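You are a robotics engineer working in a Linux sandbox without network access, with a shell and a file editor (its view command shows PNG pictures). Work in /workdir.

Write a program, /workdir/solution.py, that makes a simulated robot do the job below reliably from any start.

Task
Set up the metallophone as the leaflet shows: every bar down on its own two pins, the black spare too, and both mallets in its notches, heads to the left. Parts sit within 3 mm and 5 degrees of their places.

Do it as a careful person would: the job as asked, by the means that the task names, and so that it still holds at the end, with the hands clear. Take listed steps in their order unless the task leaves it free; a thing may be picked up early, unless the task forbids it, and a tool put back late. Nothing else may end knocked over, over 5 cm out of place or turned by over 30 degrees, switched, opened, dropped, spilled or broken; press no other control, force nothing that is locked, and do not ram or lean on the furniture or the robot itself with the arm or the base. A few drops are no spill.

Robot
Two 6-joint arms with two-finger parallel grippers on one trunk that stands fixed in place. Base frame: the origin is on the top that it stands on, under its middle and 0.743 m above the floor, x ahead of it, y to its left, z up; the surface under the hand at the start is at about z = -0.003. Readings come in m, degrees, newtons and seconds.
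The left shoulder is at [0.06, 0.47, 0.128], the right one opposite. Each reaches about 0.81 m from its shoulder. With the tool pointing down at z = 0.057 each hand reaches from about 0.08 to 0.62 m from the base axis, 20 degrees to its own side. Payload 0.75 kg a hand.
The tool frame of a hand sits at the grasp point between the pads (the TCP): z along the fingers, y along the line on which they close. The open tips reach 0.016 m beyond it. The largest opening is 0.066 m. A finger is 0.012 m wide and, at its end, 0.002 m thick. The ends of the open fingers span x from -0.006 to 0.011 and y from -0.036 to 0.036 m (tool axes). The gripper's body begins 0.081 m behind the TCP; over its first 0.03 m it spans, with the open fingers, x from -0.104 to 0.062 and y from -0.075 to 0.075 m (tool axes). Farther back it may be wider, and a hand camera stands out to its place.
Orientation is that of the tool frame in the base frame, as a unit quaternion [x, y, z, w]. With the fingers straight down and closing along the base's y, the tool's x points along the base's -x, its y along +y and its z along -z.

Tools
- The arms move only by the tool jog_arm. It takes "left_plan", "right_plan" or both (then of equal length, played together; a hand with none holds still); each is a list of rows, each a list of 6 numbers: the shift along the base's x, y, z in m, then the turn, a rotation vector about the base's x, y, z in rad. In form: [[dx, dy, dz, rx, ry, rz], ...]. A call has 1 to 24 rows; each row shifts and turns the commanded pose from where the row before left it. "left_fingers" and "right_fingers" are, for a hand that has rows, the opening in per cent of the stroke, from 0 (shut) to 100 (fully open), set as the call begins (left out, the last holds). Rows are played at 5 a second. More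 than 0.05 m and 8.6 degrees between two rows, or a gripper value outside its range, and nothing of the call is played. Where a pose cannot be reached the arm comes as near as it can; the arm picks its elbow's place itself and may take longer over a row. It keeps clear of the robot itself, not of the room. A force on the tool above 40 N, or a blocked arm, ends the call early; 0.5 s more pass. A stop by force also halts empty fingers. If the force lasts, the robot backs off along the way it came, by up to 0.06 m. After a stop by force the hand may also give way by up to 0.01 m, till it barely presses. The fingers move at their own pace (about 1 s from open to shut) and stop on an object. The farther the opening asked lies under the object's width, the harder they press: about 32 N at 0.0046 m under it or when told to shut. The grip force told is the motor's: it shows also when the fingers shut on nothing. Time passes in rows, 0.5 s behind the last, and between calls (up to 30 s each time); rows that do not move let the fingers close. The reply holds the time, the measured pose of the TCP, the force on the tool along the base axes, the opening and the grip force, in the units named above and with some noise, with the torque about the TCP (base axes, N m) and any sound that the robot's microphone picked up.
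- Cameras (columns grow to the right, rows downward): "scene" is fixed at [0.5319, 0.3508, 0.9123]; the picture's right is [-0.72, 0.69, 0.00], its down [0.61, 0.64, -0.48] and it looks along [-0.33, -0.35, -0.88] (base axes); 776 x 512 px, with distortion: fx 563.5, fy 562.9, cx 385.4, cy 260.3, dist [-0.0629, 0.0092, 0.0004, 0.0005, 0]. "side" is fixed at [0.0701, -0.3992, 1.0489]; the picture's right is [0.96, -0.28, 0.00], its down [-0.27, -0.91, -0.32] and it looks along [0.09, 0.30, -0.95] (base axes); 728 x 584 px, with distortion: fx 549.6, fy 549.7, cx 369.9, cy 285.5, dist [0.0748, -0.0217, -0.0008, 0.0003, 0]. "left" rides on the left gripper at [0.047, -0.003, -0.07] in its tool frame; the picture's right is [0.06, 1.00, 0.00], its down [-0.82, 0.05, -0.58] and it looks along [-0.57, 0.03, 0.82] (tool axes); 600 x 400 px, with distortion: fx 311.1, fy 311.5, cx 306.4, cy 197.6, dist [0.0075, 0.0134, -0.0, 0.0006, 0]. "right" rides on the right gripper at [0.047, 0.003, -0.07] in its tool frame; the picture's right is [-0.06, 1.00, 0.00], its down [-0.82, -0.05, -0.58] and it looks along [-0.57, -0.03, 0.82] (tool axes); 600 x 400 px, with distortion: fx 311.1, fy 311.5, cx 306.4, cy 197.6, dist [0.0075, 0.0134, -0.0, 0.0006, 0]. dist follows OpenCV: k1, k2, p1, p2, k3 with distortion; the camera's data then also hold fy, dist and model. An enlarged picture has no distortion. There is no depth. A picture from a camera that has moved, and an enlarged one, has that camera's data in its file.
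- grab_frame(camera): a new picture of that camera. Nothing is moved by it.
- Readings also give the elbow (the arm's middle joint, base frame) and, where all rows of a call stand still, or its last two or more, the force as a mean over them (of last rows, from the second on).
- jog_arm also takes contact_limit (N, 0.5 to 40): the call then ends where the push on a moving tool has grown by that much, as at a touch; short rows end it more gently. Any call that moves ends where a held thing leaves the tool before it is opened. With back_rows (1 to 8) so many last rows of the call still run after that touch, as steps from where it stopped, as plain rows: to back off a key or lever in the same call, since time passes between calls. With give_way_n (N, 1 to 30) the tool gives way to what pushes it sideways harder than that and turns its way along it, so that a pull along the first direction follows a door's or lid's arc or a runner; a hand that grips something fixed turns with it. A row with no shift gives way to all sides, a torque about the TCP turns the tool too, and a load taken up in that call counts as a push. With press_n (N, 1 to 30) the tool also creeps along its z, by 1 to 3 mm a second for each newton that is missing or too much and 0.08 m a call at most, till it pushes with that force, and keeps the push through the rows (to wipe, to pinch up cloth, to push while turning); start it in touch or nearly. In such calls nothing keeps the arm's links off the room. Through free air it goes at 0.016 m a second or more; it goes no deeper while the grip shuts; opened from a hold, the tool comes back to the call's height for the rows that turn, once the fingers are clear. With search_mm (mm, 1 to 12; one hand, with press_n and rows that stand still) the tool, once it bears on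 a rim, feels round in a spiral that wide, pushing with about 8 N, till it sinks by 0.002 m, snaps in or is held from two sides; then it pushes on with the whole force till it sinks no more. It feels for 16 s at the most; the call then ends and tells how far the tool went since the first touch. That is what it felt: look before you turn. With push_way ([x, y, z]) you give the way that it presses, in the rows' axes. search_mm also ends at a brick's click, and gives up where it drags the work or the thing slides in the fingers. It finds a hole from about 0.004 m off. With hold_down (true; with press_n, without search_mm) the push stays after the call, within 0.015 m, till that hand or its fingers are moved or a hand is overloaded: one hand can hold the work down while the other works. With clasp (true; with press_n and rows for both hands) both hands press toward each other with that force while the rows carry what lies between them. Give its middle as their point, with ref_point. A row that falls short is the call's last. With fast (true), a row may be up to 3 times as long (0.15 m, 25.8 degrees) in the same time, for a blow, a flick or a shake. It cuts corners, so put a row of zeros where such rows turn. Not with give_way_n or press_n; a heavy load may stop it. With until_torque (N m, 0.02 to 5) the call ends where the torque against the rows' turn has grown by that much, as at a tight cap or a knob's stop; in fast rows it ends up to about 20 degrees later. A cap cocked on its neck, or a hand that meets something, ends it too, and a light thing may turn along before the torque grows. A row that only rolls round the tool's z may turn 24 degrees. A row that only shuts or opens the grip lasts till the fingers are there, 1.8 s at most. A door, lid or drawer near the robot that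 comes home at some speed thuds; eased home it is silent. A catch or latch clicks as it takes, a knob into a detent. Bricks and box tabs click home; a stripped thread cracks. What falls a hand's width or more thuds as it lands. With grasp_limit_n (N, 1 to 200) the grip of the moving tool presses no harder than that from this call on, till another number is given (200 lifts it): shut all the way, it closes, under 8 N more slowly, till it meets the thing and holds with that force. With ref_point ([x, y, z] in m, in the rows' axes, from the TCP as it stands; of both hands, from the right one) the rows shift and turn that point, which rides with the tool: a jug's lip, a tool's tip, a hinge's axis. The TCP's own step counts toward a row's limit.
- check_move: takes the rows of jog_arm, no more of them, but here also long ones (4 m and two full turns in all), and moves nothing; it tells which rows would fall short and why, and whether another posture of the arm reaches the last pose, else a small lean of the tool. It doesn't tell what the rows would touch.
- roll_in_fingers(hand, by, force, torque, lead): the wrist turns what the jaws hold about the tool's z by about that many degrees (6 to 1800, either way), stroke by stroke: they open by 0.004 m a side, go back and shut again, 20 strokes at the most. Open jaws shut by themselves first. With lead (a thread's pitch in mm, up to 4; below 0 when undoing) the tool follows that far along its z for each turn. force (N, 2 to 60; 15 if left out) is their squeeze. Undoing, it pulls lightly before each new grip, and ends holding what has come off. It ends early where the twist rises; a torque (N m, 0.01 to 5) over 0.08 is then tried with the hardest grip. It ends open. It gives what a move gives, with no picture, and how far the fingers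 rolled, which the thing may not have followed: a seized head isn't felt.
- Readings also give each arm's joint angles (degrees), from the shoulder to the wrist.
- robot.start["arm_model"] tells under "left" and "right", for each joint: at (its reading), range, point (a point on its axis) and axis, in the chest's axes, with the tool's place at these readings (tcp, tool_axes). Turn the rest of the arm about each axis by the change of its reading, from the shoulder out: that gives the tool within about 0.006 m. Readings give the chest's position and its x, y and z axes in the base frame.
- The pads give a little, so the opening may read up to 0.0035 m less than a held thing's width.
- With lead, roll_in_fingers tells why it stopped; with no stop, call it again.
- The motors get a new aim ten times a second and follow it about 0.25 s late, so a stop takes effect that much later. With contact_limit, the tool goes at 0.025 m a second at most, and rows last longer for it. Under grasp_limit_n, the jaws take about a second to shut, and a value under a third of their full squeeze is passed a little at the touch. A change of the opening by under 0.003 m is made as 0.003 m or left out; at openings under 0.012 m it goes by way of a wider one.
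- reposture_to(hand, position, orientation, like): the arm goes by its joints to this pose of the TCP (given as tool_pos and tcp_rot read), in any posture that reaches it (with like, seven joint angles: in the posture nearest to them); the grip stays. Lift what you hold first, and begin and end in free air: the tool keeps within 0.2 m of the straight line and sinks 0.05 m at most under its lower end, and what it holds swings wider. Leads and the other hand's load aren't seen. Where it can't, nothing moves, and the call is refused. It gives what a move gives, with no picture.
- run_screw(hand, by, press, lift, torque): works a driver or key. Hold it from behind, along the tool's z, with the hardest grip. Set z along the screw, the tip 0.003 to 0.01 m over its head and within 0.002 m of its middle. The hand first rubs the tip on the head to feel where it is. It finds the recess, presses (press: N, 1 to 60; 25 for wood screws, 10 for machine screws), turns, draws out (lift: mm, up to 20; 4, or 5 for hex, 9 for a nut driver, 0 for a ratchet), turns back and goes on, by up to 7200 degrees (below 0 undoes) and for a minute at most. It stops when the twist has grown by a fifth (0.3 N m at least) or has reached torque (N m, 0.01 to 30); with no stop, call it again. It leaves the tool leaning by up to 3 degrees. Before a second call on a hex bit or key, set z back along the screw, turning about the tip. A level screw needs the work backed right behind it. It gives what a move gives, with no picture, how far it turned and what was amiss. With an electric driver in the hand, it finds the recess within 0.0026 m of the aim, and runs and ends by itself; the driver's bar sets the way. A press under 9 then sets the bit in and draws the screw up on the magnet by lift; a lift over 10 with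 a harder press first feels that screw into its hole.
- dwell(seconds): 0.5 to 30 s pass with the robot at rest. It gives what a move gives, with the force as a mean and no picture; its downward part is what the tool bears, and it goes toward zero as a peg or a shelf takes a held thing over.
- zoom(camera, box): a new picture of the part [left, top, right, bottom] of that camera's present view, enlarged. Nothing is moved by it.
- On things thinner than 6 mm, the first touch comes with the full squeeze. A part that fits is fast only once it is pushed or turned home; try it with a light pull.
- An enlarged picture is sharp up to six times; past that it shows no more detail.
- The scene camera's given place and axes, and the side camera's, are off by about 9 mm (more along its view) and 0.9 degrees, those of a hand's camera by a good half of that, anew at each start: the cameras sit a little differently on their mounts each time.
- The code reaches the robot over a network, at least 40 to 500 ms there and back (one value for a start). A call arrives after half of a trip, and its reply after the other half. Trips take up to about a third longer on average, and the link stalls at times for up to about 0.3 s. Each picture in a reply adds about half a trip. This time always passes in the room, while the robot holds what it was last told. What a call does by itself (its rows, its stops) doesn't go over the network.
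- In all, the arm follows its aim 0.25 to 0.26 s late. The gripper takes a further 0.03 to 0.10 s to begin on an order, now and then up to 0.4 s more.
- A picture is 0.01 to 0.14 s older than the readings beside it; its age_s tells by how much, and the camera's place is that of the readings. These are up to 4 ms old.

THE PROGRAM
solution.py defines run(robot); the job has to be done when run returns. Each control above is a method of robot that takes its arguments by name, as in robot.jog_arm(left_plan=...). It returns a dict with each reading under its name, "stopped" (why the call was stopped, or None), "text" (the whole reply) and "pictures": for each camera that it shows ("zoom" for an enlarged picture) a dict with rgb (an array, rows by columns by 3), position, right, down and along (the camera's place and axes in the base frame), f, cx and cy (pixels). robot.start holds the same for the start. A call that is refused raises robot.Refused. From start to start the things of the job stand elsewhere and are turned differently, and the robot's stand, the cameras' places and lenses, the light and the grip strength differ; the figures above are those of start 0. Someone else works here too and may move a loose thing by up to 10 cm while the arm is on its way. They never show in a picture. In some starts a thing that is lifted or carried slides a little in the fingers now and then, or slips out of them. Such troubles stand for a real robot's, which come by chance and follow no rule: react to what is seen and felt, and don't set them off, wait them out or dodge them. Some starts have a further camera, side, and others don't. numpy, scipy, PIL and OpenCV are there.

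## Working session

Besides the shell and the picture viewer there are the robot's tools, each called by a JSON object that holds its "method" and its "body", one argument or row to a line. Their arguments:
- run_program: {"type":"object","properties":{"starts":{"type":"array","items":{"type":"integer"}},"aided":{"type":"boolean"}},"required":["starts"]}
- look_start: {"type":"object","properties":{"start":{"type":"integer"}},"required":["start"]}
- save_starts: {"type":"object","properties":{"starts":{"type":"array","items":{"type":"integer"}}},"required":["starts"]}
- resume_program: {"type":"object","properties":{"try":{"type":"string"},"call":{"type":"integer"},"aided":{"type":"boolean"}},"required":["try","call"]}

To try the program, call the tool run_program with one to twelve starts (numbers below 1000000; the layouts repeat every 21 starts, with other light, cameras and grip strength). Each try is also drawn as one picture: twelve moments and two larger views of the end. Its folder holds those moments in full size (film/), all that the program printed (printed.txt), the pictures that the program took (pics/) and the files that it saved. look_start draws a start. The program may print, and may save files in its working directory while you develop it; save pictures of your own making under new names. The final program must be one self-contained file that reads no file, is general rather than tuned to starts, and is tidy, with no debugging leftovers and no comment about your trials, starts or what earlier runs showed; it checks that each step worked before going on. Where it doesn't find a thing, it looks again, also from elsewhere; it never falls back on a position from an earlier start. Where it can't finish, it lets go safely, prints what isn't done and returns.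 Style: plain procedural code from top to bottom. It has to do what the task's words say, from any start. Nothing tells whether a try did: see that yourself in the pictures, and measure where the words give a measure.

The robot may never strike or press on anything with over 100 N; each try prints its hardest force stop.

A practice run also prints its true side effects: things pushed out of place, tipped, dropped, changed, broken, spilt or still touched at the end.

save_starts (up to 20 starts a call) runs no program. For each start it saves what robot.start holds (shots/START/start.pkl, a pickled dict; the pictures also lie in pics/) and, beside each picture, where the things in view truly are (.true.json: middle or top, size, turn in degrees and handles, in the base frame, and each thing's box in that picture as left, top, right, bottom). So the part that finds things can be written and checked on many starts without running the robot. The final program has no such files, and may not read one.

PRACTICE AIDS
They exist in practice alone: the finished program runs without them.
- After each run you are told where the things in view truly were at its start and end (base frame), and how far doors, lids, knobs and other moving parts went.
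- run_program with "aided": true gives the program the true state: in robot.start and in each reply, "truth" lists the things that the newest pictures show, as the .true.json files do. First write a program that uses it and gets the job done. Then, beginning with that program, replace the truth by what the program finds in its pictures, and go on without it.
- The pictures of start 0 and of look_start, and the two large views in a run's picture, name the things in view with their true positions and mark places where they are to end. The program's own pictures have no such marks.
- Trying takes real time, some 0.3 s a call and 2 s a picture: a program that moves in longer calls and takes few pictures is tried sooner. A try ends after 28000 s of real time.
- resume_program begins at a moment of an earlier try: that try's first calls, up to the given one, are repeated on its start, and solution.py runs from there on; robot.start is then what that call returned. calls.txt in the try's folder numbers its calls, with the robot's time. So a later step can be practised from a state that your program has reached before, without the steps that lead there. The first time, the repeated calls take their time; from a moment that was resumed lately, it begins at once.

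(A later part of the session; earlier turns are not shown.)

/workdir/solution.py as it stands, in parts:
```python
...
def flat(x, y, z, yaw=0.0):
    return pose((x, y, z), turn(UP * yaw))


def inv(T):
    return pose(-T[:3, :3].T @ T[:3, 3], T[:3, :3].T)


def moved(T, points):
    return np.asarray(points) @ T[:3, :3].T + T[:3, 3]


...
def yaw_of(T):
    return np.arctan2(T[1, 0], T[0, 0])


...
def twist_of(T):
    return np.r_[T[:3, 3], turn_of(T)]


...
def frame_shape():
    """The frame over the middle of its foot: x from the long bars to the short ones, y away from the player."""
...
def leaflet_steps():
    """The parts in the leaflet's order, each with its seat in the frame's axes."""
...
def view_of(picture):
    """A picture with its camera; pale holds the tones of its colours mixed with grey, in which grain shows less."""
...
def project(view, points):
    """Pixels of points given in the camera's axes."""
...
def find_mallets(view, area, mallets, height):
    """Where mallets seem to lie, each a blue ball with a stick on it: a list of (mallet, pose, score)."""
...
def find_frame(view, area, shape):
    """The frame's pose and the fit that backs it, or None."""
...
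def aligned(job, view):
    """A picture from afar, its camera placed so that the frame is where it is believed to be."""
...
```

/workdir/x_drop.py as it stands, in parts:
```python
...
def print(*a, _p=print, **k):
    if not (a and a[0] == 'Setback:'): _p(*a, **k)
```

```bash
cd /workdir && cat src/f_sight.py
```

```text
# ---------------------------------------------------------------- keeping track of where the things are

SURE, HEIGHTS = 0.7, (0.018, 0.003, 0.034, 0.052)
ON_EDGE = list(product((0.011, 0.026, 0.053), (13, 7)))


def around(T, reach):
    return np.array([T[:2, 3] - reach, T[:2, 3] + reach])


def scenery(job, but=None):
    """The frame with the parts that sit on it, in the frame's axes."""
    seated = [part for part in job.parts if part.rest is not None and part is not but]
    return job.frame_shape + [s for part in seated for s in placed(part.shape, part.rest, 0.2)]


def over_frame(job, T, margin):
    return np.all(np.abs(moved(inv(job.frame), T[:3, 3])[:2]) < np.add((0.19, 0.118), margin))


def take_turn(job, arm):
    for other in job.arms:
        if other is not arm:
            park(other)


def aligned(job, view):
    """A picture from afar, its camera placed so that the frame is where it is believed to be."""
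    if not job.frame_in_doubt:
        fit = fit_pose(view, inv(view.T) @ job.frame, scenery(job), doubt(10, 1.0, inv(job.frame) @ view.T))
        if fit.support > 0.5 and fit.count > 40:
            view.T = job.frame @ inv(fit.T)
    return view


def all_views(job, near=None):
    """Pictures of the table, one by one: from the fixed cameras, then from the hands, nearest to a pose first.

    A post that the arm doesn't get to is not tried again.
    """
    for arm in job.arms:
        park(arm)
    for camera in job.cameras:
        yield view_of(job.robot.grab_frame(camera=camera)['pictures'][camera])
    posts = [(arm, post, stance(arm, *post)) for arm in job.arms for post in arm.posts]
    if near is not None:
        posts.sort(key=lambda entry: norm(entry[2][:2, 3] - near[:2, 3]))
    for arm, post, T in posts:
        take_turn(job, arm)
        arm.posts.remove(post)
        travel(arm, T)
        arm.posts.append(post)
        yield look(arm)


def locate_frame(job):
    """Finds the frame; each time that the hands have not confirmed its place, one more picture is passed over."""
    for view in islice(all_views(job, flat(MIDDLE, 0, 0)), job.misled % 4, None):
        fit = find_frame(view, TABLE, scenery(job))
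        if fit is not None:
            T = view.T @ fit.T
            job.frame, job.frame_in_doubt = flat(*T[:2, 3], 0, yaw_of(T)), False
            for arm in job.arms:
                arm.adrift, arm.known = True, []
            return
    raise Setback('the frame is not to be seen')


def wrong_colour(view, shape, covers):
    """How much of the bars of a shape (camera's axes) shows another colour than their own, from 0 to 1."""
    spots, misfits = np.array(list(product((-0.6, 0.6), np.linspace(-0.9, 0.9, 10), (1,)))), [np.zeros(3)]
    for s in shape:
        if s.kind == 'box' and s.colour in HUES:
            points = s.c + spots @ s.A.T
            pixels = project(view, points)
            seen = in_sight(view, pixels) & (first_hit(covers, points, -1)[1] > 1)
            misfits.append(colour_misfit(sample(view.pale, pixels[None])[0], s.colour, white_of(view))[seen])
    return np.concatenate(misfits).clip(0, 1).mean()


def fit_frame(view, T, shape, cov, covers):
    fit = fit_pose(view, T, shape, cov, covers)
    fit.wrong = wrong_colour(view, placed(shape, fit.T), covers)
    fit.merit = fit.support - 0.3 * fit.wrong
    return fit


def sight_frame(job, arm, view, scale):
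    """Fits the frame in a hand's picture and corrects the arm's offsets by it; tells whether the frame was there.

    One pin is like the next, so after a long move the fit has to beat those that are one pin off.
    """
    covers = [] if arm.held is None else placed(arm.held.shape, inv(arm.mount) @ arm.grip)
    for part in job.parts:
        if part.rest is None and part is not arm.held and part.score >= SURE and over_frame(job, part.T, 0):
            covers += placed(part.shape, inv(view.T) @ part.T)
    T, shape, cov = inv(view.T) @ job.frame, scenery(job), doubt(3, 0.8, inv(job.frame) @ tool_pose(arm))
    near, wide = (3.5, 6) if arm.adrift else (scale, 3)
    fit = fit_frame(view, T, shape, cov * near ** 2, covers)
    if fit.support < 0.72:
        rival, lead = fit_frame(view, T, shape, cov * wide ** 2, covers), 0.18 if fit.off < 1 and not arm.adrift else 0.1
        fit = rival if rival.merit > fit.merit + lead and rival.support > 0.62 and rival.count > 30 else fit
    if scale >= 1:
        rivals = [fit_frame(view, fit.T @ pose((step * MM, 0, 0)), shape, cov / 2, covers) for step in (-PITCH, PITCH)]
        rival = max(rivals, key=lambda rival: rival.merit)
        least = max(fit.count, 30 if fit.wrong > rival.wrong + 0.4 else 60)
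        fit = rival if rival.merit > fit.merit + 0.08 and rival.support > 0.62 and rival.count > least else fit
    plain = fit.support > 0.85 and fit.count > 150
    if fit.support < (0.62 if arm.adrift else 0.45) or fit.count < 30 * arm.adrift or (fit.off > 6 and not plain):
        return False
    view.T, arm.adrift = job.frame @ inv(fit.T), False
    arm.offset = solve_joints(arm, view.T @ inv(arm.mount), arm.joints + arm.offset) - arm.joints
    if fit.support > 0.7:
        arm.known.append((arm.joints, arm.offset, min(fit.count, 200)))
    return True


def need_frame(job, arm, view, scale):
    if not sight_frame(job, arm, view, scale):
        job.frame_in_doubt = True
        raise Setback('the frame is not where it was')


def sight_fingers(arm, view):
    """Finds how the camera sits on the hand by where it shows the empty fingers."""
    view.hidden[:] = 0
    cov = doubt(np.array([4, 3.5, 6]), 0.4, arm.told_mount)
    arm.finger_fits.append(fit_pose(view, inv(arm.told_mount), finger_outline(arm.width), cov))
    best = max(fit.support for fit in arm.finger_fits)
    errors = [twist_of(inv(fit.T @ arm.told_mount)) for fit in arm.finger_fits if fit.support >= 0.8 * best]
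    arm.mount = arm.told_mount @ twist(np.median(errors, 0))
    view.T = tool_pose(arm) @ arm.mount
    hide_fingers(view, arm.mount, arm.width)


def anchor(job):
    """Shifts the frame to where the arms' readings have it, since these err less than a picture from afar."""
    arms = [arm for arm in job.arms if arm.known]
    misses = [tool_at(arm, joints)[0] - tool_at(arm, joints + offset)[0] for arm in arms for joints, offset, _ in arm.known]
    shift = np.mean(misses, 0)[:3, 3] * [1, 1, 0]
    job.frame = shifted(job.frame, shift)
    for arm in arms:
        arm.known = [(joints, solve_joints(arm, shifted(tool_at(arm, joints + offset)[0], shift), joints) - joints, weight)
                     for joints, offset, weight in arm.known]
        arm.offset = likely_offset(arm, arm.joints)


def calibrate(job, arm):
    """Finds how the arm's readings err by looking at the frame from high above, then from nearer."""
    take_turn(job, arm)
    seen = 0
    for swing, short, height in ((0, 0.12, 0.2), (-6, 0.09, 0.16), (0, 0.06, 0.13)):
        x, y, _ = (job.frame[:3, 3] - arm.points[1]) * [1, -np.sign(arm.points[1, 1]), 1]
        radius = min(np.hypot(x, y) - (0 if arm.held else short), 0.5)
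        travel(arm, stance(arm, min(np.arctan2(y, x) / DEG + swing, 72), radius, height))
        view = look(arm)
        if arm.held is None and len(arm.finger_fits) < 3:
            sight_fingers(arm, view)
        seen += sight_frame(job, arm, view, 1.2)
        if arm.known:
            anchor(job)
    if seen < 2:
        job.frame_in_doubt, job.misled, arm.offset, arm.known = True, job.misled + 1, np.zeros(6), []
        raise Setback('the %s hand does not see the frame where it should be' % arm.name)


def vacant(job, part, T):
    """Whether a pose is other than that of a seated part; one of the same colour is more easily mistaken for this one."""
    for other in job.parts:
        if other.rest is not None and other.is_bar == part.is_bar:
            there, near = inv(job.frame @ other.rest) @ T, (0.012, 0.04) if other.colour == part.colour else (0.011, 0.012)
            if abs(there[1, 1]) > 0.99 and np.all(np.abs(there[:2, 3]) < near):
                return False
    return True


def spot(job, view, area, part, height, width=BAR_WIDTH):
    """Runs the finder for all parts of one kind; a list of (part, pose, score) for those that are still loose."""
    if part.is_bar:
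        found = find_bars(view, area, [other for other in job.parts if other.is_bar], height + part.thick / 2, width)
        return [(bar, T @ flat(0, 0, 0, np.pi * (letter_way(view, T, bar) < 0)), score) for bar, T, score in found
                if bar.rest is None and vacant(job, bar, T)]
    mallets = sorted((other for other in job.parts if not other.is_bar), key=lambda other: other is not part)
    found = [(T, score) for _, T, score in find_mallets(view, area, mallets, height) if vacant(job, part, T)]
    found.sort(key=lambda entry: -entry[1] if part.T is None else norm(entry[0][:2, 3] - part.T[:2, 3]))
    return [(mallet, T, score) for mallet, (T, score) in zip(mallets, found) if mallet.rest is None]


def note_places(job, view, part):
    """Keeps the best place seen so far for each part.

    Heights other than the racks' are tried for this part alone, and a bar that has strayed may stand on edge.
    """
    sweeps = [(TABLE, height, BAR_WIDTH) for height in HEIGHTS]
    if part.is_bar and part.strayed_from is not None:
        sweeps += [(around(part.strayed_from, 0.25), height, width) for height, width in ON_EDGE]
    for area, height, width in sweeps:
        for thing, T, score in spot(job, view, area, part, height, width):
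            score += 0 if height == HEIGHTS[0] else -1 if thing is not part else -0.05 if width == BAR_WIDTH else 0.07
            if score > thing.score and all(norm(T[:2, 3] - place) > 0.015 for place in thing.ruled_out):
                thing.T, thing.score = T, score
        if part.score >= SURE:
            return


def search(job, part):
    """Looks for a part from one place after another till it is fairly sure where that lies."""
    near, part.score = part.T, 0.0
    for view in all_views(job, near):
        note_places(job, aligned(job, view), part)
        if part.score >= SURE:
            return
    if part.score < 0.5 or part.T[0, 3] > job.frame[0, 3] + 0.25:
        part.score, part.ruled_out = 0.0, []
        raise Setback('the %s is not to be seen' % part.name)
    part.score = SURE


def fit_part(job, view, part, T, shift, tilt, depth=0):
    """Fits a part expected at T; that may be off by shift and tilt in its own axes, and by depth along the line of sight.

    A part in a hand tilts about the fingertips, and of its two holes only one has to show.
    """
    others = placed(scenery(job, part), inv(view.T) @ job.frame) if over_frame(job, T, 0.1) else []
    tips = [moved(inv(arm.grip), TIP) * [0, 1, 0] for arm in job.arms if arm.held is part]
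    middle = tips[0] if tips else part.keys.mean(0) * 0.6
    cov = doubt(np.array(shift), np.array(tilt) * [1, 1 if part.is_bar else 0.01, 1], pose(middle))
    sight = unit(moved(inv(T), view.T[:3, 3]) - middle) * depth * MM
    cov[:3, :3] += np.outer(sight, sight)
    fit = fit_pose(view, inv(view.T) @ T, part.shape, cov, others, 'wood' if part.is_bar else 'shade')
    fit.T, fit.others = view.T @ fit.T, others
    fit.found = fit.support > 0.66 and fit.count > 12 and fit.off < 6
    if fit.found:
        backing = [fit.good[fit.edges.owner == k] for k in range(len(part.shape))]
        shows = [good.mean() > 0.35 for good in backing if len(good) > 9]
        fit.found = all(shows) or (bool(tips) and sum(shows) > 1)
    return fit


def lie_of(part, T):
    """How a part that was fitted at T is taken to lie: a slight roll is taken for none."""
    return T if part.is_bar and abs(T[2, 0]) > 0.12 else level(T)


def worth(job, view, part, fit):
    """How well a fit stands for a loose part. A bar has to show both sides, its colour, sheen or not, and no stray marks."""
    if not fit.found or not vacant(job, part, fit.T):
        return 0.0
    if not part.is_bar:
        return merit_of(fit)
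    sides = fit.edges.normal[fit.edges.long & (fit.good > 0.5)]
    if not 5 <= np.sum(sides @ sides[:1].T < 0) <= len(sides) - 5:
        return 0.0
    along = np.arange(4 * MM - part.length / 2, part.length / 2 - 4 * MM, MM)
    face = np.stack(np.broadcast_arrays(np.array([-7.2, -1.5, 1.5, 7.2]) * MM, along[:, None], part.belly), -1)
    face = moved(inv(view.T) @ fit.T, face)
    pixels = project(view, face)
    seen = in_sight(view, pixels).all(1) & (first_hit(fit.others, face[:, 1], -1)[1] > 0.97)
    left, one, two, right = np.moveaxis(sample(view.pale, pixels)[seen], 1, 0)
    if seen.sum() < 20 or np.percentile(colour_misfit(np.r_[left, right], part.colour, white_of(view)), 30) > 0.8:
        return 0.0
    marks = np.maximum(norm(one - (left + right) / 2), norm(two - (left + right) / 2)) - norm(left - right) > 0.25
    reach = np.abs(along[seen])
    bare = (reach > 0.011) & (np.abs(reach - part.keys[1, 1]) > (0.022 if over_frame(job, fit.T, 0) else 0.006))
    return merit_of(fit) - 0.25 * (np.sum(marks & bare) > 2)


def troubled(part):
    """Whether a part has fallen, moved or been missed, and so may lie in any way."""
    return part.strayed_from is not None or bool(part.missed)


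def guesses(job, view, part):
    """Fits of a part, the likeliest first, each with the other things that the finder saw beside it."""
    if misfit(part, part.T, job.frame @ part.seat)[0] < 8 * MM:
        shift, tilt = ((1, 1.5, 0.8), (0.8, 1, 1)) if part.is_bar else ((1.5, 4, 0.4), (0.3, 1, 1))
        fit = fit_part(job, view, part, job.frame @ part.seat, shift, tilt)
        fit.support += 0.06 if part.is_bar else 0.12
        yield fit, []
    for k, height in enumerate((*(part.T[2, 3] + np.array([0, 9, -9]) * MM), *HEIGHTS[1:])):
        found = spot(job, view, around(part.T, 0.19), part, height)
        for thing, T, _ in found:
            if thing is part:
                yield fit_part(job, view, part, T, (2, 3, 2), (7, 3, 1.5), 8), found
        if k == 1:
            yield fit_part(job, view, part, part.T, (7, 8, 8), (10, 5, 6)), found


def rolled_fits(job, view, bar, best):
    """Fits of a bar that leans or stands on edge, given the best fit of it lying flat, if there is one."""
    starts, rolls = [level(best.T)] if best else [], (12, 25)
    if not best or best.support < 0.87:
        found = [(score, T) for height, width in ON_EDGE
                 for thing, T, score in spot(job, view, around(bar.T, 0.14), bar, height, width) if thing is bar]
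        found.sort(key=lambda entry: 2 * gap_between(entry[1], bar, bar.T) - entry[0])
        starts, rolls = starts + [T for _, T in found[:2]], (12, 25, 45, 65, 90)
        yield from (fit_part(job, view, bar, rolled(level(bar.T), roll), (8, 8, 7), (6, 8, 8)) for roll in (-90, 90))
    for T, roll, side in product(starts, rolls, (-1, 1)):
        yield fit_part(job, view, bar, rolled(T, side * roll), (2, 4, 2), (5, 5, 1 + roll / 15), 8)


def sight_part(job, view, part):
    """Finds a part near where it is believed to be in a hand's picture, and its neighbours too."""
    best, most, seen = None, 0.64, []
    for fit, found in guesses(job, view, part):
        merit = worth(job, view, part, fit)
        if merit > most:
            best, most, seen = fit, merit, found
        if most > 0.87:
            break
    if part.is_bar and troubled(part):
        for fit in rolled_fits(job, view, part, best):
            merit = worth(job, view, part, fit) - 0.02
            if merit > max(most, 0.8) and fit.count > 40:
                best, most = fit, merit
    if best is None:
        return False
    part.T, part.score = lie_of(part, best.T), 1.0
    for thing, T, score in seen:
        if thing is not part and score > 0.5 and gap_between(T, part, part.T) < 0.07:
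            fit = fit_part(job, view, thing, T, (2, 3, 2), (10, 3, 1.5), 8)
            elsewhere = thing.score >= SURE and gap_between(fit.T, thing, thing.T) > 0.03
            if worth(job, view, thing, fit) > (0.9 if elsewhere else 0.75) and gap_between(fit.T, part, part.T) > 0.012:
                thing.T, thing.score = level(fit.T), max(thing.score, score)
    return True


def sight_again(job, arm, part):
    """Brings the pose of a part under the open hand up to date; tells whether it showed."""
    view = look(arm)
    for wide in (1, 2.5):
        fit = fit_part(job, view, part, part.T, (2 * wide, 2 * wide, 2), (2 * wide, 0.5 * wide ** 2, wide), 3 * wide)
        if fit.found:
            part.T = lie_of(part, fit.T)
            return True
    return False


def crossing(sights):
    """The pose of a mallet that two eyes saw, each as lying level at some pose of its own."""
    rays = [unit(T[:3, 3] - eye) for eye, T in sights]
    aside = [np.eye(3) - np.outer(ray, ray) for ray in rays]
    head = np.linalg.solve(sum(aside), sum(P @ eye for P, (eye, _) in zip(aside, sights)))
    along = unit(np.cross(*(np.cross(ray, T[:3, 1]) for ray, (_, T) in zip(rays, sights))))
    return level(pose(head, np.outer(along * np.sign(along @ sights[0][1][:3, 1]), (0, 1, 0))))


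def sight_offered(job, arm, bar, afresh):
    """The pose of a bar that the other hand holds up before this one."""
    view, starts = look(arm), [bar.T]
    if afresh:
        upright = SimpleNamespace(**{**vars(view), 'T': inv(bar.T) @ view.T})
        for _, T, _ in find_bars(upright, around(pose(), 0.14), [bar], bar.belly):
            starts.append(bar.T @ T @ flat(0, 0, 0, np.pi * (T[1, 1] < 0)))
    fits = [fit_part(job, view, bar, T, (wide, wide, wide), (wide / 2, 2, wide / 2), wide)
            for T in starts for wide in ((4, 10) if afresh else (2, 5))]
    fit = max(fits, key=merit_of)
    if fit.support < 0.55 or fit.count < 40:
        raise Setback('the %s hand does not see the %s' % (arm.name, bar.name))
    bar.T = fit.T
    return bar.T


def bare_side(view, part):
    """The side of a part, -1 or 1 along its x, on which the picture is more like the pale table."""
    def unlike(side):
        spots = np.linspace(*part.ends, 20) + side * (part.width / 2 + np.reshape([4, 8, 12], (3, 1, 1)) * MM) * [1, 0, 0]
        pixels = project(view, moved(inv(view.T) @ part.T, spots))
        seen = in_sight(view, pixels)
        return np.sum(norm(sample(view.tone, pixels) - tone(white_of(view))) * seen) / (seen.sum() + 1)

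    return min((-1, 1), key=unlike)


def read_letter(view, bar):
    """Settles which way round a bar lies; one that shows no letter lies face down."""
    ink = ink_on(view, bar.T)
    if ink is not None:
        bar.face_down = np.percentile(np.ptp(ink[:, 6:-6], axis=0), 70) < 0.15
    if letter_way(view, bar.T, bar) < -0.3:
        bar.T = bar.T @ flat(0, 0, 0, np.pi)


def sight_load(job, arm, view, scale):
    """Measures how the held part sits in the fingers; it may have slid or tipped."""
    tool, fits = view.T @ inv(arm.mount), []
    for wide in (scale, 3, 8):
        shift, tilt = (0.7, 2.5 * wide, min(1.2 * wide, 4)), (3 * wide, max(0.15 * wide ** 2, 0.3), 0.7)
        fits.append(fit_part(job, view, arm.held, tool @ arm.grip, shift, tilt))
        if fits[-1].found and fits[-1].support > 0.86:
            break
    fit = max(fits, key=lambda fit: fit.found + fit.support + 0.05 * (fit is fits[0]))
    if not fit.found:
        raise Setback('the %s is not seen in the fingers' % arm.held.name)
    arm.grip = inv(tool) @ fit.T


def misfit(part, T, goal):
    """How far a part's keys are from their places at a goal: the larger sideways miss, and their two heights."""
    miss = moved(T, part.keys) - moved(goal, part.keys)
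    return norm(miss[:, :2]).max(), miss[:, 2]
```

```bash
cd /workdir && ls runs/048_start116/pics | grep -E "scene|side|zoom" | tr '\n' ' '; ls runs/048_start116/pics | wc -l; cat src/e_find.py
```

```text
000_scene.json 000_scene.png 000_side.json 000_side.png 004_side.json 004_side.png 005_scene.json 005_scene.png 114_side.json 114_side.png 115_scene.json 115_scene.png 535_side.json 535_side.png 536_side.json 536_side.png 537_side.json 537_side.png 538_side.json 538_side.png 539_side.json 539_side.png 540_side.json 540_side.png 541_side.json 541_side.png 542_side.json 542_side.png 543_side.json 543_side.png 544_side.json 544_side.png 545_scene.json 545_scene.png 572_side.json 572_side.png 573_scene.json 573_scene.png 574_zoom.json 574_zoom.png 575_zoom.json 575_zoom.png 617_side.json 617_side.png 618_scene.json 618_scene.png 619_zoom.json 619_zoom.png 620_zoom.json 620_zoom.png 406


# ---------------------------------------------------------------- finding the things in a picture

HUES = {'red': 3, 'orange': 24, 'yellow': 47, 'green': 120, 'teal': 183, 'blue': 224, 'purple': 268}
TABLE = np.array([[-0.15, -0.68], [0.78, 0.68]])


def top_view(view, tones, area, height, step):
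    """A level plane as seen from above: three channels of tone and one that is 1 where the picture shows it."""
    x, y = (np.arange(low, high, step) for low, high in np.transpose(area))
    points = moved(inv(view.T), np.stack(np.broadcast_arrays(x[None], y[:, None], height), -1)).astype(np.float32)
    pixels = project(view, points)
    seen = in_sight(view, pixels) & (points[..., 2] > 0.4 * norm(points))
    image = np.dstack([sample(cv2.GaussianBlur(tones, (0, 0), 0.6), pixels), seen.astype(np.float32)])
    return SimpleNamespace(image=image, corner=np.asarray(area[0]), step=step, height=height)


def strips(top, centres, yaws, across, along):
    """The top view on a grid (mm) about each of many places; the axes are place, along, across, channel."""
    side, way = np.c_[np.cos(yaws), np.sin(yaws)], np.c_[-np.sin(yaws), np.cos(yaws)]
    offsets = way[:, None, None] * np.reshape(along, (-1, 1, 1)) + side[:, None, None] * np.reshape(across, (-1, 1))
    return sample(top.image, (centres[:, None, None] + offsets * MM - top.corner) / top.step)


def apart(places, scores, distance, count):
    """Indices of the best places that lie at least some distance from each other."""
    order, kept = np.argsort(-scores), []
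    while len(order) and len(kept) < count:
        kept.append(order[0])
        order = order[norm(places[order] - places[order[0]]) > distance]
    return np.array(kept, int)


def bar_signs(top, centres, yaws, along, width):
    """Row by row along supposed bars: both sides show, an end shows, a hole or letter shows; and the tone there."""
    offsets = width / 2 + np.array([-2.8, 3, 7])
    grid = strips(top, centres, yaws, np.r_[-offsets[::-1], 0, offsets], along)
    far_left, near_left, left, middle, right, near_right, far_right = np.moveaxis(grid[..., :3], 2, 0)
    sides = np.minimum(np.maximum(norm(left - near_left), norm(left - far_left)),
                       np.maximum(norm(right - near_right), norm(right - far_right))) - norm(left - right)
    end = np.minimum(*(norm(np.roll(line, 2, 1) - np.roll(line, -2, 1)) for line in (left, right))) - 0.04
    peak = (end.clip(0) / cv2.dilate(end.clip(0.01), np.ones((1, 7), np.uint8))) ** 2
    inside = (left + right) / 2
    spot = norm(middle - inside) - norm(left - right) / 2 - 0.03
    signs = np.stack([np.clip(sides / 0.15, 0, 1), np.clip(end / 0.15, 0, 1) * peak, np.clip(spot / 0.1, 0, 1)], -1)
    seen = grid[:, :, 1:-1, 3].min(2) > 0.99
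    return np.where(seen[..., None], signs, np.float32([0.45, 0.05, 0.05])), inside, seen


def bar_pattern(length, along):
    """Weights of those signs for a bar of this length (mm)."""
    reach = np.abs(along)
    ends, holes, letter = np.abs(reach - length / 2), np.abs(reach - NODE * length), reach < 5
    bare = (reach < length / 2 - 6) & (reach > 10)
    parts = [(0, 0.4, reach < length / 2), (0, -0.1, (reach > length / 2 + 3) & (ends < 14)), (1, 0.3, ends < 1.6),
             (1, -0.8, bare), (2, 0.2, holes < 1.6), (2, 0.15, letter), (2, -0.4, bare & (holes > 6))]
    weights = np.zeros((len(along), 3), np.float32)
    for channel, weight, rows in parts:
        weights[:, channel] += weight * rows / rows.sum()
    return weights


def colour_misfit(tones, colour, white):
    """0 where a pale tone is that of a bar of this colour, rising to 1 where it can't be."""
    rgb = ((np.exp(tones @ np.linalg.inv(OPPONENT.T)) - 14) @ np.linalg.inv(PALER)).clip(1) / white
    hue, strength, bright = cv2.cvtColor(rgb[None].astype(np.float32), cv2.COLOR_RGB2HSV)[0].T
    if colour == 'black':
        return np.clip((strength - 0.3) / 0.25, 0, 1) + np.clip((bright - 0.6) / 0.3, 0, 1)
    off = np.abs((hue - HUES[colour] + 180) % 360 - 180) / (7 if HUES[colour] < 60 else 13)
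    return np.clip(0.08 * off ** 2, 0, 1) + np.clip((0.3 - strength) / 0.15, 0, 1)


def white_of(view):
    """The colour of the light, taken from the pale parts of a picture."""
    pixels = view.rgb[::4, ::4].reshape(-1, 3).astype(float) + 1
    pale = pixels[pixels.min(1) >= np.percentile(pixels.min(1), 88)].mean(0)
    return pale.mean() * (pale / pale.mean()) ** 0.5


def ink_on(view, T):
    """How much each spot in the middle of a bar's face differs from its paint, allowing for glare; None if it is hidden."""
    x, y = np.meshgrid(np.arange(-8, 8.1, 0.5), np.arange(9, -9.1, -0.5))
    pixels = project(view, moved(inv(view.T) @ T, np.stack([x, y, x * 0 + BAR_THICK / 2], -1) * MM))
    if not in_sight(view, pixels[4:-4, 4:-4]).all():
        return None
    patch = sample(view.pale, pixels)
    paint = np.median(patch[[0, -1]], (0, 1))
    return norm(patch - paint) / np.interp(paint[0], (3.0, 3.27), (1, 0.4))


def letter_way(view, T, bar):
    """Above 0 if the bar's letter stands as T has it, below 0 if it stands on its head, 0 if it can't be read."""
    ink = ink_on(view, T)
    if ink is None or ink.max() < 0.1:
        return 0.0
    drawn = cv2.putText(np.zeros((120, 220), np.uint8), bar.letter, (15, 100), cv2.FONT_HERSHEY_SIMPLEX, 3.5, 255, 13)
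    crops = []
    for image in (ink, drawn):
        left, high, wide, tall = cv2.boundingRect((image > 0.5 * image.max()).astype(np.uint8))
        crop = cv2.resize(image[high:high + tall, left:left + wide].astype(np.float32), (12, 12), interpolation=cv2.INTER_AREA)
        crops.append((crop - crop[::-1, ::-1]).ravel())
    return float(unit(crops[0]) @ unit(crops[1]))


def find_bars(view, area, bars, height, width=BAR_WIDTH):
    """Where each of these bars seems to lie within an area of the table: a list of (bar, pose, score).

    A bar that stands on edge is found with a smaller width (mm).
    """
    top = top_view(view, view.pale, area, height, 1.25 * MM)
    smooth = cv2.GaussianBlur(top.image[..., :3], (0, 0), 0.8)
    dx, dy = (cv2.Sobel(smooth, cv2.CV_32F, *order) / 8 for order in ((1, 0), (0, 1)))
    twice = [cv2.GaussianBlur(part.sum(2), (0, 0), 3) for part in (2 * dx * dy, dx * dx - dy * dy)]
    edges = cv2.Canny(np.int16(dx * 1000), np.int16(dy * 1000), 15, 30, L2gradient=True)
    at = np.argwhere((edges > 0) & (top.image[..., 3] > 0))
    if len(at) < 30:
        return []
    row, column = at[np.random.default_rng(0).permutation(len(at))[:min(len(at) // 2, 15000)]].T
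    yaws = np.tile(np.arctan2(*twice)[row, column] / 2, 2)
    centres = np.tile(np.c_[column, row] * top.step + top.corner, (2, 1))
    centres += np.c_[np.cos(yaws), np.sin(yaws)] * np.repeat([1, -1], len(row))[:, None] * width / 2 * MM
    signs, inside, seen = bar_signs(top, centres, yaws, np.linspace(-33, 33, 10), width)
    white, tones = white_of(view), np.median(inside, 1)
    uneven = np.median(norm(inside - tones[:, None]), 1)
    best = []
    for colour in {bar.colour for bar in bars}:
        merit = signs[..., 0].mean(1) - 4 * uneven - colour_misfit(tones, colour, white) - 0.3 * (1 - seen.mean(1))
        best += [k for k in apart(centres, merit, 0.018, 14) if merit[k] > 0.1]
    if not best:
        return []
    best = np.unique(best)
    shift, swing = (part.ravel() for part in np.meshgrid(np.array([-1.5, 0, 1.5]) * MM, np.arange(-4, 4.1, 1.6) * DEG))
    yaws = (yaws[best, None] + swing).ravel()
    centres = np.repeat(centres[best], len(shift), 0) + np.c_[np.cos(yaws), np.sin(yaws)] * np.tile(shift, len(best))[:, None]
    along = np.arange(-170, 170.1, 1.25)
    signs, inside, seen = bar_signs(top, centres, yaws, along, width)
    found = []
    for bar in bars:
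        middles = along[np.abs(along) < min(bar.length / MM / 2, 70)]
        patterns = np.array([bar_pattern(bar.length / MM, along - middle).ravel() for middle in middles])
        scores = signs.reshape(len(signs), -1) @ patterns.T
        middle = middles[scores.argmax(1)]
        rows = np.rint((middle[:, None] + np.linspace(-0.43, 0.43, 14) * bar.length / MM - along[0]) / 1.25).astype(int)
        rows = (np.arange(len(rows))[:, None], rows)
        tones = np.ma.median(np.ma.masked_array(inside[rows], np.repeat(~seen[rows][..., None], 3, 2)), 1).filled(0)
        scores = scores.max(1) - 0.5 * colour_misfit(tones, bar.colour, white)
        places = centres + np.c_[-np.sin(yaws), np.cos(yaws)] * middle[:, None] * MM
        for k in apart(places, scores, 0.02, 2):
            found.append((bar, flat(*places[k], height - BAR_THICK / 2 * MM, yaws[k]), scores[k]))
    return best_claims(found, 0.015)


def best_claims(found, distance):
    """Of (thing, pose, score) entries, the best choice that has no thing twice and no two things in one place."""
    places, things, claims = [], [], {}
    for thing, T, score in sorted(found, key=lambda entry: -entry[2]):
        if score > 0.3:
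            near = [k for k, (other, place) in enumerate(places) if gap_between(T, other, place) < distance]
            places += [] if near else [(thing, T)]
            things += [] if thing.name in things else [thing.name]
            claims.setdefault((near[0] if near else len(places) - 1, things.index(thing.name)), (thing, T, score))
    worth = np.zeros((len(places), len(things)))
    for key, (_, _, score) in claims.items():
        worth[key] = score - 0.3
    return [claims[key] for key in zip(*linear_sum_assignment(-worth)) if key in claims]


def gap_between(T, other, place):
    """How far a pose is from the core of a thing that lies at some place."""
    x, y, _ = moved(inv(level(place)), T[:3, 3])
    return np.hypot(x, max(abs(y) - 0.3 * other.length, 0) if other.is_bar else y)


def find_mallets(view, area, mallets, height):
    """Where mallets seem to lie, each a blue ball with a stick on it: a list of (mallet, pose, score)."""
    top, blueness = top_view(view, view.tone, area, height, 1.25 * MM), np.float32([0, -0.25, -1])
    blue = np.clip(top.image[..., :3] @ blueness, -0.15, 0.3) * top.image[..., 3]
    blob = cv2.GaussianBlur(blue, (0, 0), 5) - cv2.GaussianBlur(blue, (0, 0), 10)
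    peaks = np.argwhere((blob == cv2.dilate(blob, np.ones((11, 11), np.uint8))) & (blob > 0.05))
    found, yaws = [], np.arange(0, 360, 0.75) * DEG
    circle = np.c_[np.cos(yaws), np.sin(yaws), 0 * yaws][::12]
    for row, column in peaks[np.argsort(-blob[tuple(peaks.T)])[:16]]:
        centre = np.array([column, row]) * top.step + top.corner
        head = moved(inv(view.T), [*centre, height])
        facing = circle @ turn(np.cross(UP, unit(head))).T
        rings = sample(view.tone, project(view, head + np.reshape([3, 7, 15, 19], (4, 1, 1)) * MM * facing))
        rings = np.clip(rings @ blueness / 0.15, 0, 1).mean(1)
        roundness = rings[:2].mean() - rings[2:].mean()
        if roundness < 0.6:
            continue
        grid = strips(top, np.tile(centre, (len(yaws), 1)), yaws, np.arange(-10, 10.1, 2), np.arange(22, 225, 7))
        line = grid[:, :, 3:8, :3]
        one, two = line - grid[:, :, 0:5, :3], line - grid[:, :, 6:11, :3]
        ridge = np.clip(np.sqrt(np.sum(one * two, -1).clip(0)) / 0.08, 0, 1)
        ridge *= (norm(line - np.median(line, 1, keepdims=True)) < 0.2) & (line[..., 2] > 0.15)
        ridge *= line[..., 0] > np.percentile(view.tone[::4, ::4, 0], 90) - 0.35
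        merit = np.where(grid[:, :, 3:8, 3] > 0.99, ridge, 0.35).mean(1)
        k, shift = np.unravel_index(merit.argmax(), merit.shape)
        T = flat(*centre, height, yaws[k]) @ pose(((shift - 2) * MM, 0, 0))
        found += [(mallet, T, merit[k, shift] * min(1, roundness + 0.1)) for mallet in mallets]
    return best_claims(found, 0.012)


def find_frame(view, area, shape):
    """The frame's pose and the fit that backs it, or None."""
    step, size, redness = 2.5 * MM, 180, np.float32([-0.15, 1, -0.4])
    top = top_view(view, view.tone, np.add(area, [[-size / 2 * step], [size / 2 * step]]), FELT * MM, step)

    def detail(image):
        return np.clip(cv2.GaussianBlur(image, (0, 0), 1) - cv2.GaussianBlur(image, (0, 0), 4), -0.1, 0.1)

    drawn = np.full((size, size), tone(COLOURS['wood']) @ redness, np.float32)
    for s in sorted((s for s in shape if s.kind == 'box'), key=lambda s: s.c[2]):
        corners = (s.c + np.array([(1, 1, 1), (1, -1, 1), (-1, -1, 1), (-1, 1, 1)]) @ s.A.T)[:, :2] / step + size / 2
        cv2.fillConvexPoly(drawn, np.int32(corners * 16), float(tone(COLOURS[s.colour]) @ redness), shift=4)
    seen = cv2.erode(top.image[..., 3], np.ones((5, 5), np.uint8))
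    image, drawn, places, scores = detail(top.image[..., :3] @ redness) * seen, detail(drawn), [], []
    for yaw in np.arange(0, 360, 2.5):
        pattern = cv2.warpAffine(drawn, cv2.getRotationMatrix2D((size / 2, size / 2), -yaw, 1), (size, size))
        _, score, _, at = cv2.minMaxLoc(cv2.matchTemplate(image, pattern, cv2.TM_CCORR))
        places.append([*(np.add(at, size / 2) * step + top.corner), 0.1 * np.cos(yaw * DEG), 0.1 * np.sin(yaw * DEG)])
        scores.append(score)
    places = np.array(places)
    starts = [flat(x, y, 0, np.arctan2(sin, cos)) for x, y, cos, sin in places[apart(places, np.array(scores), 0.012, 4)]]
    starts += [starts[0] @ pose((pins * PITCH * MM, 0, 0)) for pins in (-2, -1, 1, 2)]
    cov = doubt([9, 3, 5], [1.5, 1.5, 1.2], pose((0, 0.027, 0.04)))
    fit = max((fit_pose(view, inv(view.T) @ T, shape, cov) for T in starts), key=lambda fit: fit.support * fit.count)
    return fit if fit.support > 0.5 and fit.count > 40 else None
```

```bash
cd /workdir && cat > t116.py <<'E'
import json,cv2,numpy as np,sys
import solution as S
def load(f):
    d=json.load(open(f.replace('.png','.json'))); d['rgb']=cv2.imread(f)[...,::-1]; return S.view_of(d)
parts=S.leaflet_steps(); ms=parts[-2:]
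for n in ['000_side','000_scene','004_side','005_scene','114_side','115_scene','535_side','536_side','540_side','544_side','545_scene']:
    v=load(f'runs/048_start116/pics/{n}.png')
    fit=S.find_frame(v,S.TABLE,S.frame_shape())
    print(n,'frame',None if fit is None else ((v.T@fit.T)[:3,3].round(3),round(fit.support,2)))
    for h in S.HEIGHTS:
        print('   ',h,[(T[:2,3].round(3).tolist(),round(S.yaw_of(T)/S.DEG),round(float(s),2)) for m,T,s in S.find_mallets(v,S.TABLE,ms,h)])
E
python3 t116.py
```

```text
000_side frame None
    0.018 [([0.534, 0.07], -170, 0.33), ([0.597, 0.036], 161, 0.31)]
    0.003 []
    0.034 [([0.563, 0.073], 164, 0.36), ([0.504, 0.105], -179, 0.36)]
    0.052 [([0.471, 0.145], -179, 0.4), ([0.672, 0.049], -88, 0.4)]
000_scene frame (array([ 0.32 , -0.009,  0.005]), np.float64(0.57))
    0.018 [([0.525, 0.095], 176, 1.0), ([0.56, 0.091], 176, 0.96)]
    0.003 [([0.523, 0.079], 176, 1.0), ([0.561, 0.076], 176, 0.97)]
    0.034 [([0.524, 0.111], 176, 1.0), ([0.56, 0.109], 176, 0.96)]
    0.052 [([0.526, 0.131], 176, 0.99), ([0.56, 0.128], 176, 0.96)]
004_side frame None
    0.018 [([0.561, 0.038], 171, 0.47), ([0.534, 0.07], -168, 0.34)]
    0.003 [([0.562, 0.038], -167, 0.3)]
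    0.034 [([0.524, 0.076], 174, 0.6), ([0.504, 0.105], -179, 0.4)]
    0.052 [([0.488, 0.119], 175, 0.65), ([0.471, 0.145], -179, 0.41)]
005_scene frame (array([ 0.32 , -0.004,  0.009]), np.float64(0.6))
    0.018 [([0.525, 0.095], 176, 0.99), ([0.561, 0.092], 176, 0.98)]
    0.003 [([0.523, 0.079], 176, 0.99), ([0.561, 0.076], 176, 0.97)]
    0.034 [([0.524, 0.111], 176, 1.0), ([0.56, 0.109], 176, 0.96)]
    0.052 [([0.525, 0.131], 176, 0.99), ([0.561, 0.129], 176, 0.96)]
114_side frame None
    0.018 [([0.561, 0.038], 171, 0.48), ([0.286, 0.377], -105, 0.43)]
    0.003 [([0.306, 0.353], -105, 0.49), ([0.562, 0.038], -178, 0.31)]
    0.034 [([0.524, 0.076], 174, 0.57), ([0.265, 0.399], -104, 0.4)]
    0.052 [([0.488, 0.119], 175, 0.64), ([0.471, 0.145], -179, 0.41)]
115_scene frame (array([0.322, 0.003, 0.015]), np.float64(0.54))
    0.018 [([0.525, 0.095], 176, 0.99), ([0.561, 0.092], 176, 0.98)]
    0.003 [([0.523, 0.079], 176, 0.99), ([0.561, 0.076], 176, 0.98)]
    0.034 [([0.524, 0.111], 176, 0.99), ([0.56, 0.109], 176, 0.96)]
    0.052 [([0.525, 0.131], 176, 0.98), ([0.561, 0.129], 176, 0.96)]
535_side frame None
    0.018 [([0.561, 0.038], 171, 0.48), ([0.57, 0.068], 177, 0.44)]
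    0.003 [([0.562, 0.038], -178, 0.3)]
    0.034 [([0.524, 0.076], 174, 0.58), ([0.542, 0.102], 178, 0.47)]
    0.052 [([0.488, 0.119], 175, 0.64), ([0.506, 0.141], 179, 0.46)]
536_side frame None
    0.018 [([0.561, 0.038], 171, 0.48), ([0.57, 0.068], 177, 0.44)]
    0.003 []
    0.034 [([0.524, 0.076], 174, 0.57), ([0.542, 0.102], 178, 0.48)]
    0.052 [([0.488, 0.119], 175, 0.64), ([0.507, 0.141], 178, 0.45)]
540_side frame None
    0.018 [([0.561, 0.038], 171, 0.49), ([0.57, 0.068], 177, 0.44)]
    0.003 [([0.562, 0.038], -178, 0.31)]
    0.034 [([0.524, 0.076], 174, 0.61), ([0.542, 0.102], 178, 0.48)]
    0.052 [([0.488, 0.119], 175, 0.66), ([0.506, 0.141], 179, 0.45)]
544_side frame None
    0.018 [([0.561, 0.038], 171, 0.48), ([0.57, 0.068], 177, 0.44)]
    0.003 []
    0.034 [([0.524, 0.076], 174, 0.59), ([0.542, 0.102], 178, 0.47)]
    0.052 [([0.488, 0.119], 175, 0.64), ([0.506, 0.141], 179, 0.46)]
545_scene frame None
    0.018 [([0.525, 0.095], 176, 0.99), ([0.561, 0.092], 176, 0.98)]
    0.003 [([0.523, 0.079], 176, 0.99), ([0.561, 0.076], 176, 0.98)]
    0.034 [([0.524, 0.111], 176, 1.0), ([0.56, 0.109], 176, 0.96)]
    0.052 [([0.525, 0.131], 176, 0.99), ([0.561, 0.129], 176, 0.96)]
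```

View /workdir/runs/048_start116/pics/535_side.png

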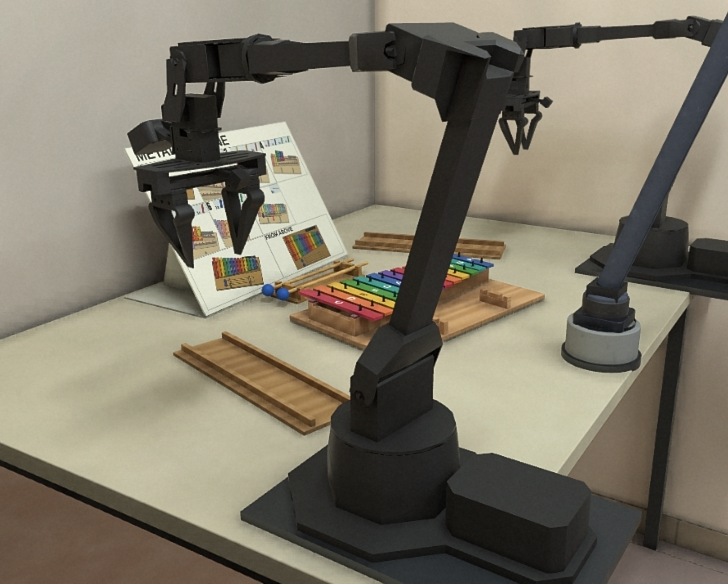

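```bash
cd /workdir && cat > t116.py <<'E'
import json,cv2,numpy as np,sys,glob
from types import SimpleNamespace
import solution as S
def load(f):
    d=json.load(open(f.replace('.png','.json'))); d['rgb']=cv2.imread(f)[...,::-1]; return S.view_of(d)
for dx,dy in ((0,0),(0.005,0.0),(0,0.006),(-0.005,-0.004),(0.008,0.008)):
    parts=S.leaflet_steps(); ms=parts[-2:]
    for p in parts[:-2]: p.rest=p.seat
    job=SimpleNamespace(parts=parts,frame=S.flat(0.311+dx,-0.024+dy,0,-102*S.DEG),frame_shape=S.frame_shape(),frame_in_doubt=False)
    v=load('runs/048_start116/pics/535_side.png'); T0=v.T.copy(); v=S.aligned(job,v)
    print(dx,dy,'camera change',S.twist_of(S.inv(T0)@v.T).round(3))
    for h in S.HEIGHTS:
        print('   ',h,[(T[:2,3].round(3).tolist(),round(S.yaw_of(T)/S.DEG),round(float(s),2),S.project(v,S.moved(S.inv(v.T),T[:3,3])).round().tolist()) for m,T,s in S.find_mallets(v,S.TABLE,ms,h)])
for d in sorted(glob.glob('runs/04[378]_start*')):
    o=[]
    for c in ('side','scene'):
        try: o.append((c,round(json.load(open(f'{d}/pics/000_{c}.json'))['along'][2],2)))
        except FileNotFoundError: pass
    print(d[5:],o)
E
python3 t116.py
```

```text
0 0 camera change [-0.    -0.001 -0.    -0.009 -0.     0.006]
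    0.018 [([0.73, -0.01], -90, 0.84, [231.0, 262.0]), ([0.537, 0.064], 172, 0.45, [284.0, 290.0])]
    0.003 [([0.752, -0.033], -90, 0.92, [231.0, 265.0]), ([0.569, 0.03], 170, 0.46, [282.0, 290.0])]
    0.034 [([0.506, 0.102], 172, 0.56, [283.0, 291.0]), ([0.524, 0.124], 176, 0.47, [266.0, 292.0])]
    0.052 [([0.469, 0.143], 174, 0.7, [284.0, 291.0]), ([0.491, 0.161], 176, 0.53, [266.0, 292.0])]
0.005 0.0 camera change [-0.003 -0.002  0.001 -0.009 -0.001  0.006]
    0.018 [([0.735, -0.01], -90, 0.8, [231.0, 262.0]), ([0.542, 0.064], 172, 0.47, [284.0, 290.0])]
    0.003 [([0.755, -0.029], -90, 0.89, [231.0, 266.0]), ([0.736, -0.074], -90, 0.82, [253.0, 262.0])]
    0.034 [([0.511, 0.101], 173, 0.55, [283.0, 291.0]), ([0.529, 0.124], 176, 0.47, [266.0, 292.0])]
    0.052 [([0.474, 0.143], 174, 0.7, [284.0, 291.0]), ([0.496, 0.161], 176, 0.52, [266.0, 292.0])]
0 0.006 camera change [-0.005  0.001 -0.004 -0.009  0.001  0.005]
    0.018 [([0.727, -0.003], -91, 0.81, [231.0, 262.0]), ([0.549, 0.096], 176, 0.45, [268.0, 293.0])]
    0.003 [([0.568, 0.036], 170, 0.46, [282.0, 290.0]), ([0.579, 0.064], 176, 0.44, [267.0, 293.0])]
    0.034 [([0.504, 0.107], 172, 0.53, [284.0, 290.0]), ([0.523, 0.13], 176, 0.47, [266.0, 292.0])]
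    0.052 [([0.468, 0.149], 174, 0.69, [284.0, 291.0]), ([0.488, 0.167], 176, 0.53, [266.0, 292.0])]
-0.005 -0.004 camera change [ 0.001 -0.001  0.    -0.009  0.004  0.005]
    0.018 [([0.531, 0.06], 172, 0.49, [284.0, 290.0]), ([0.544, 0.086], 176, 0.45, [268.0, 293.0])]
    0.003 [([0.563, 0.026], 170, 0.47, [282.0, 290.0]), ([0.574, 0.054], 176, 0.44, [267.0, 293.0])]
    0.034 [([0.499, 0.098], 173, 0.57, [283.0, 291.0]), ([0.518, 0.12], 176, 0.46, [266.0, 292.0])]
    0.052 [([0.464, 0.139], 173, 0.64, [283.0, 291.0]), ([0.486, 0.157], 176, 0.54, [266.0, 292.0])]
0.008 0.008 camera change [-0.005  0.    -0.003 -0.008 -0.005  0.005]
    0.018 [([0.738, 0.001], -90, 0.85, [230.0, 263.0]), ([0.738, -0.213], -90, 0.67, [300.0, 238.0])]
    0.003 [([0.74, -0.066], -91, 0.79, [253.0, 262.0]), ([0.573, 0.039], 172, 0.49, [284.0, 290.0])]
    0.034 [([0.513, 0.109], 172, 0.49, [284.0, 291.0]), ([0.532, 0.132], 176, 0.47, [266.0, 292.0])]
    0.052 [([0.497, 0.17], 176, 0.54, [266.0, 292.0]), ([0.461, 0.175], -170, 0.39, [281.0, 297.0])]
043_start63 [('side', -0.95), ('scene', -0.7)]
043_start65 [('side', -0.94), ('scene', -0.69)]
043_start66 [('side', -0.95), ('scene', -0.81)]
043_start67 [('side', -0.96), ('scene', -0.77)]
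043_start71 [('side', -0.94), ('scene', -0.68)]
043_start72 [('side', -0.97), ('scene', -0.83)]
043_start73 [('side', -0.98), ('scene', -0.57)]
043_start74 [('side', -0.22), ('scene', -0.66)]
043_start75 [('side', -1.0), ('scene', -0.83)]
043_start76 [('side', -0.97), ('scene', -0.68)]
043_start77 [('side', -0.94), ('scene', -0.6)]
043_start78 [('side', -0.98), ('scene', -0.78)]
047_start84 [('side', -0.92), ('scene', -0.89)]
047_start85 [('side', -0.83), ('scene', -0.87)]
047_start86 [('side', -0.96), ('scene', -0.66)]
047_start87 [('side', -0.97), ('scene', -0.82)]
047_start88 [('side', -0.95), ('scene', -0.64)]
047_start89 [('side', -0.93), ('scene', -0.67)]
047_start90 [('side', -0.99), ('scene', -0.61)]
047_start91 [('side', -0.98), ('scene', -0.7)]
047_start92 [('side', -0.98), ('scene', -0.68)]
047_start93 [('side', -0.96), ('scene', -0.85)]
047_start94 [('side', -0.98), ('scene', -0.84)]
047_start95 [('side', -0.95), ('scene', -0.76)]
048_start112 [('side', -0.99), ('scene', -0.66)]
048_start116 [('side', -0.31), ('scene', -0.65)]
048_start121 [('side', -0.96), ('scene', -0.71)]
048_start122 [('side', -0.95), ('scene', -0.79)]
048_start123 [('side', -0.96), ('scene', -0.63)]
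048_start124 [('side', -0.93), ('scene', -0.79)]
048_start125 [('side', -0.95), ('scene', -0.83)]
048_start80 [('side', -0.96), ('scene', -0.82)]
048_start96 [('side', -0.95), ('scene', -0.63)]
048_start97 [('side', -0.99), ('scene', -0.81)]
048_start98 [('side', -0.9), ('scene', -0.71)]
048_start99 [('side', -0.99), ('scene', -0.78)]
```

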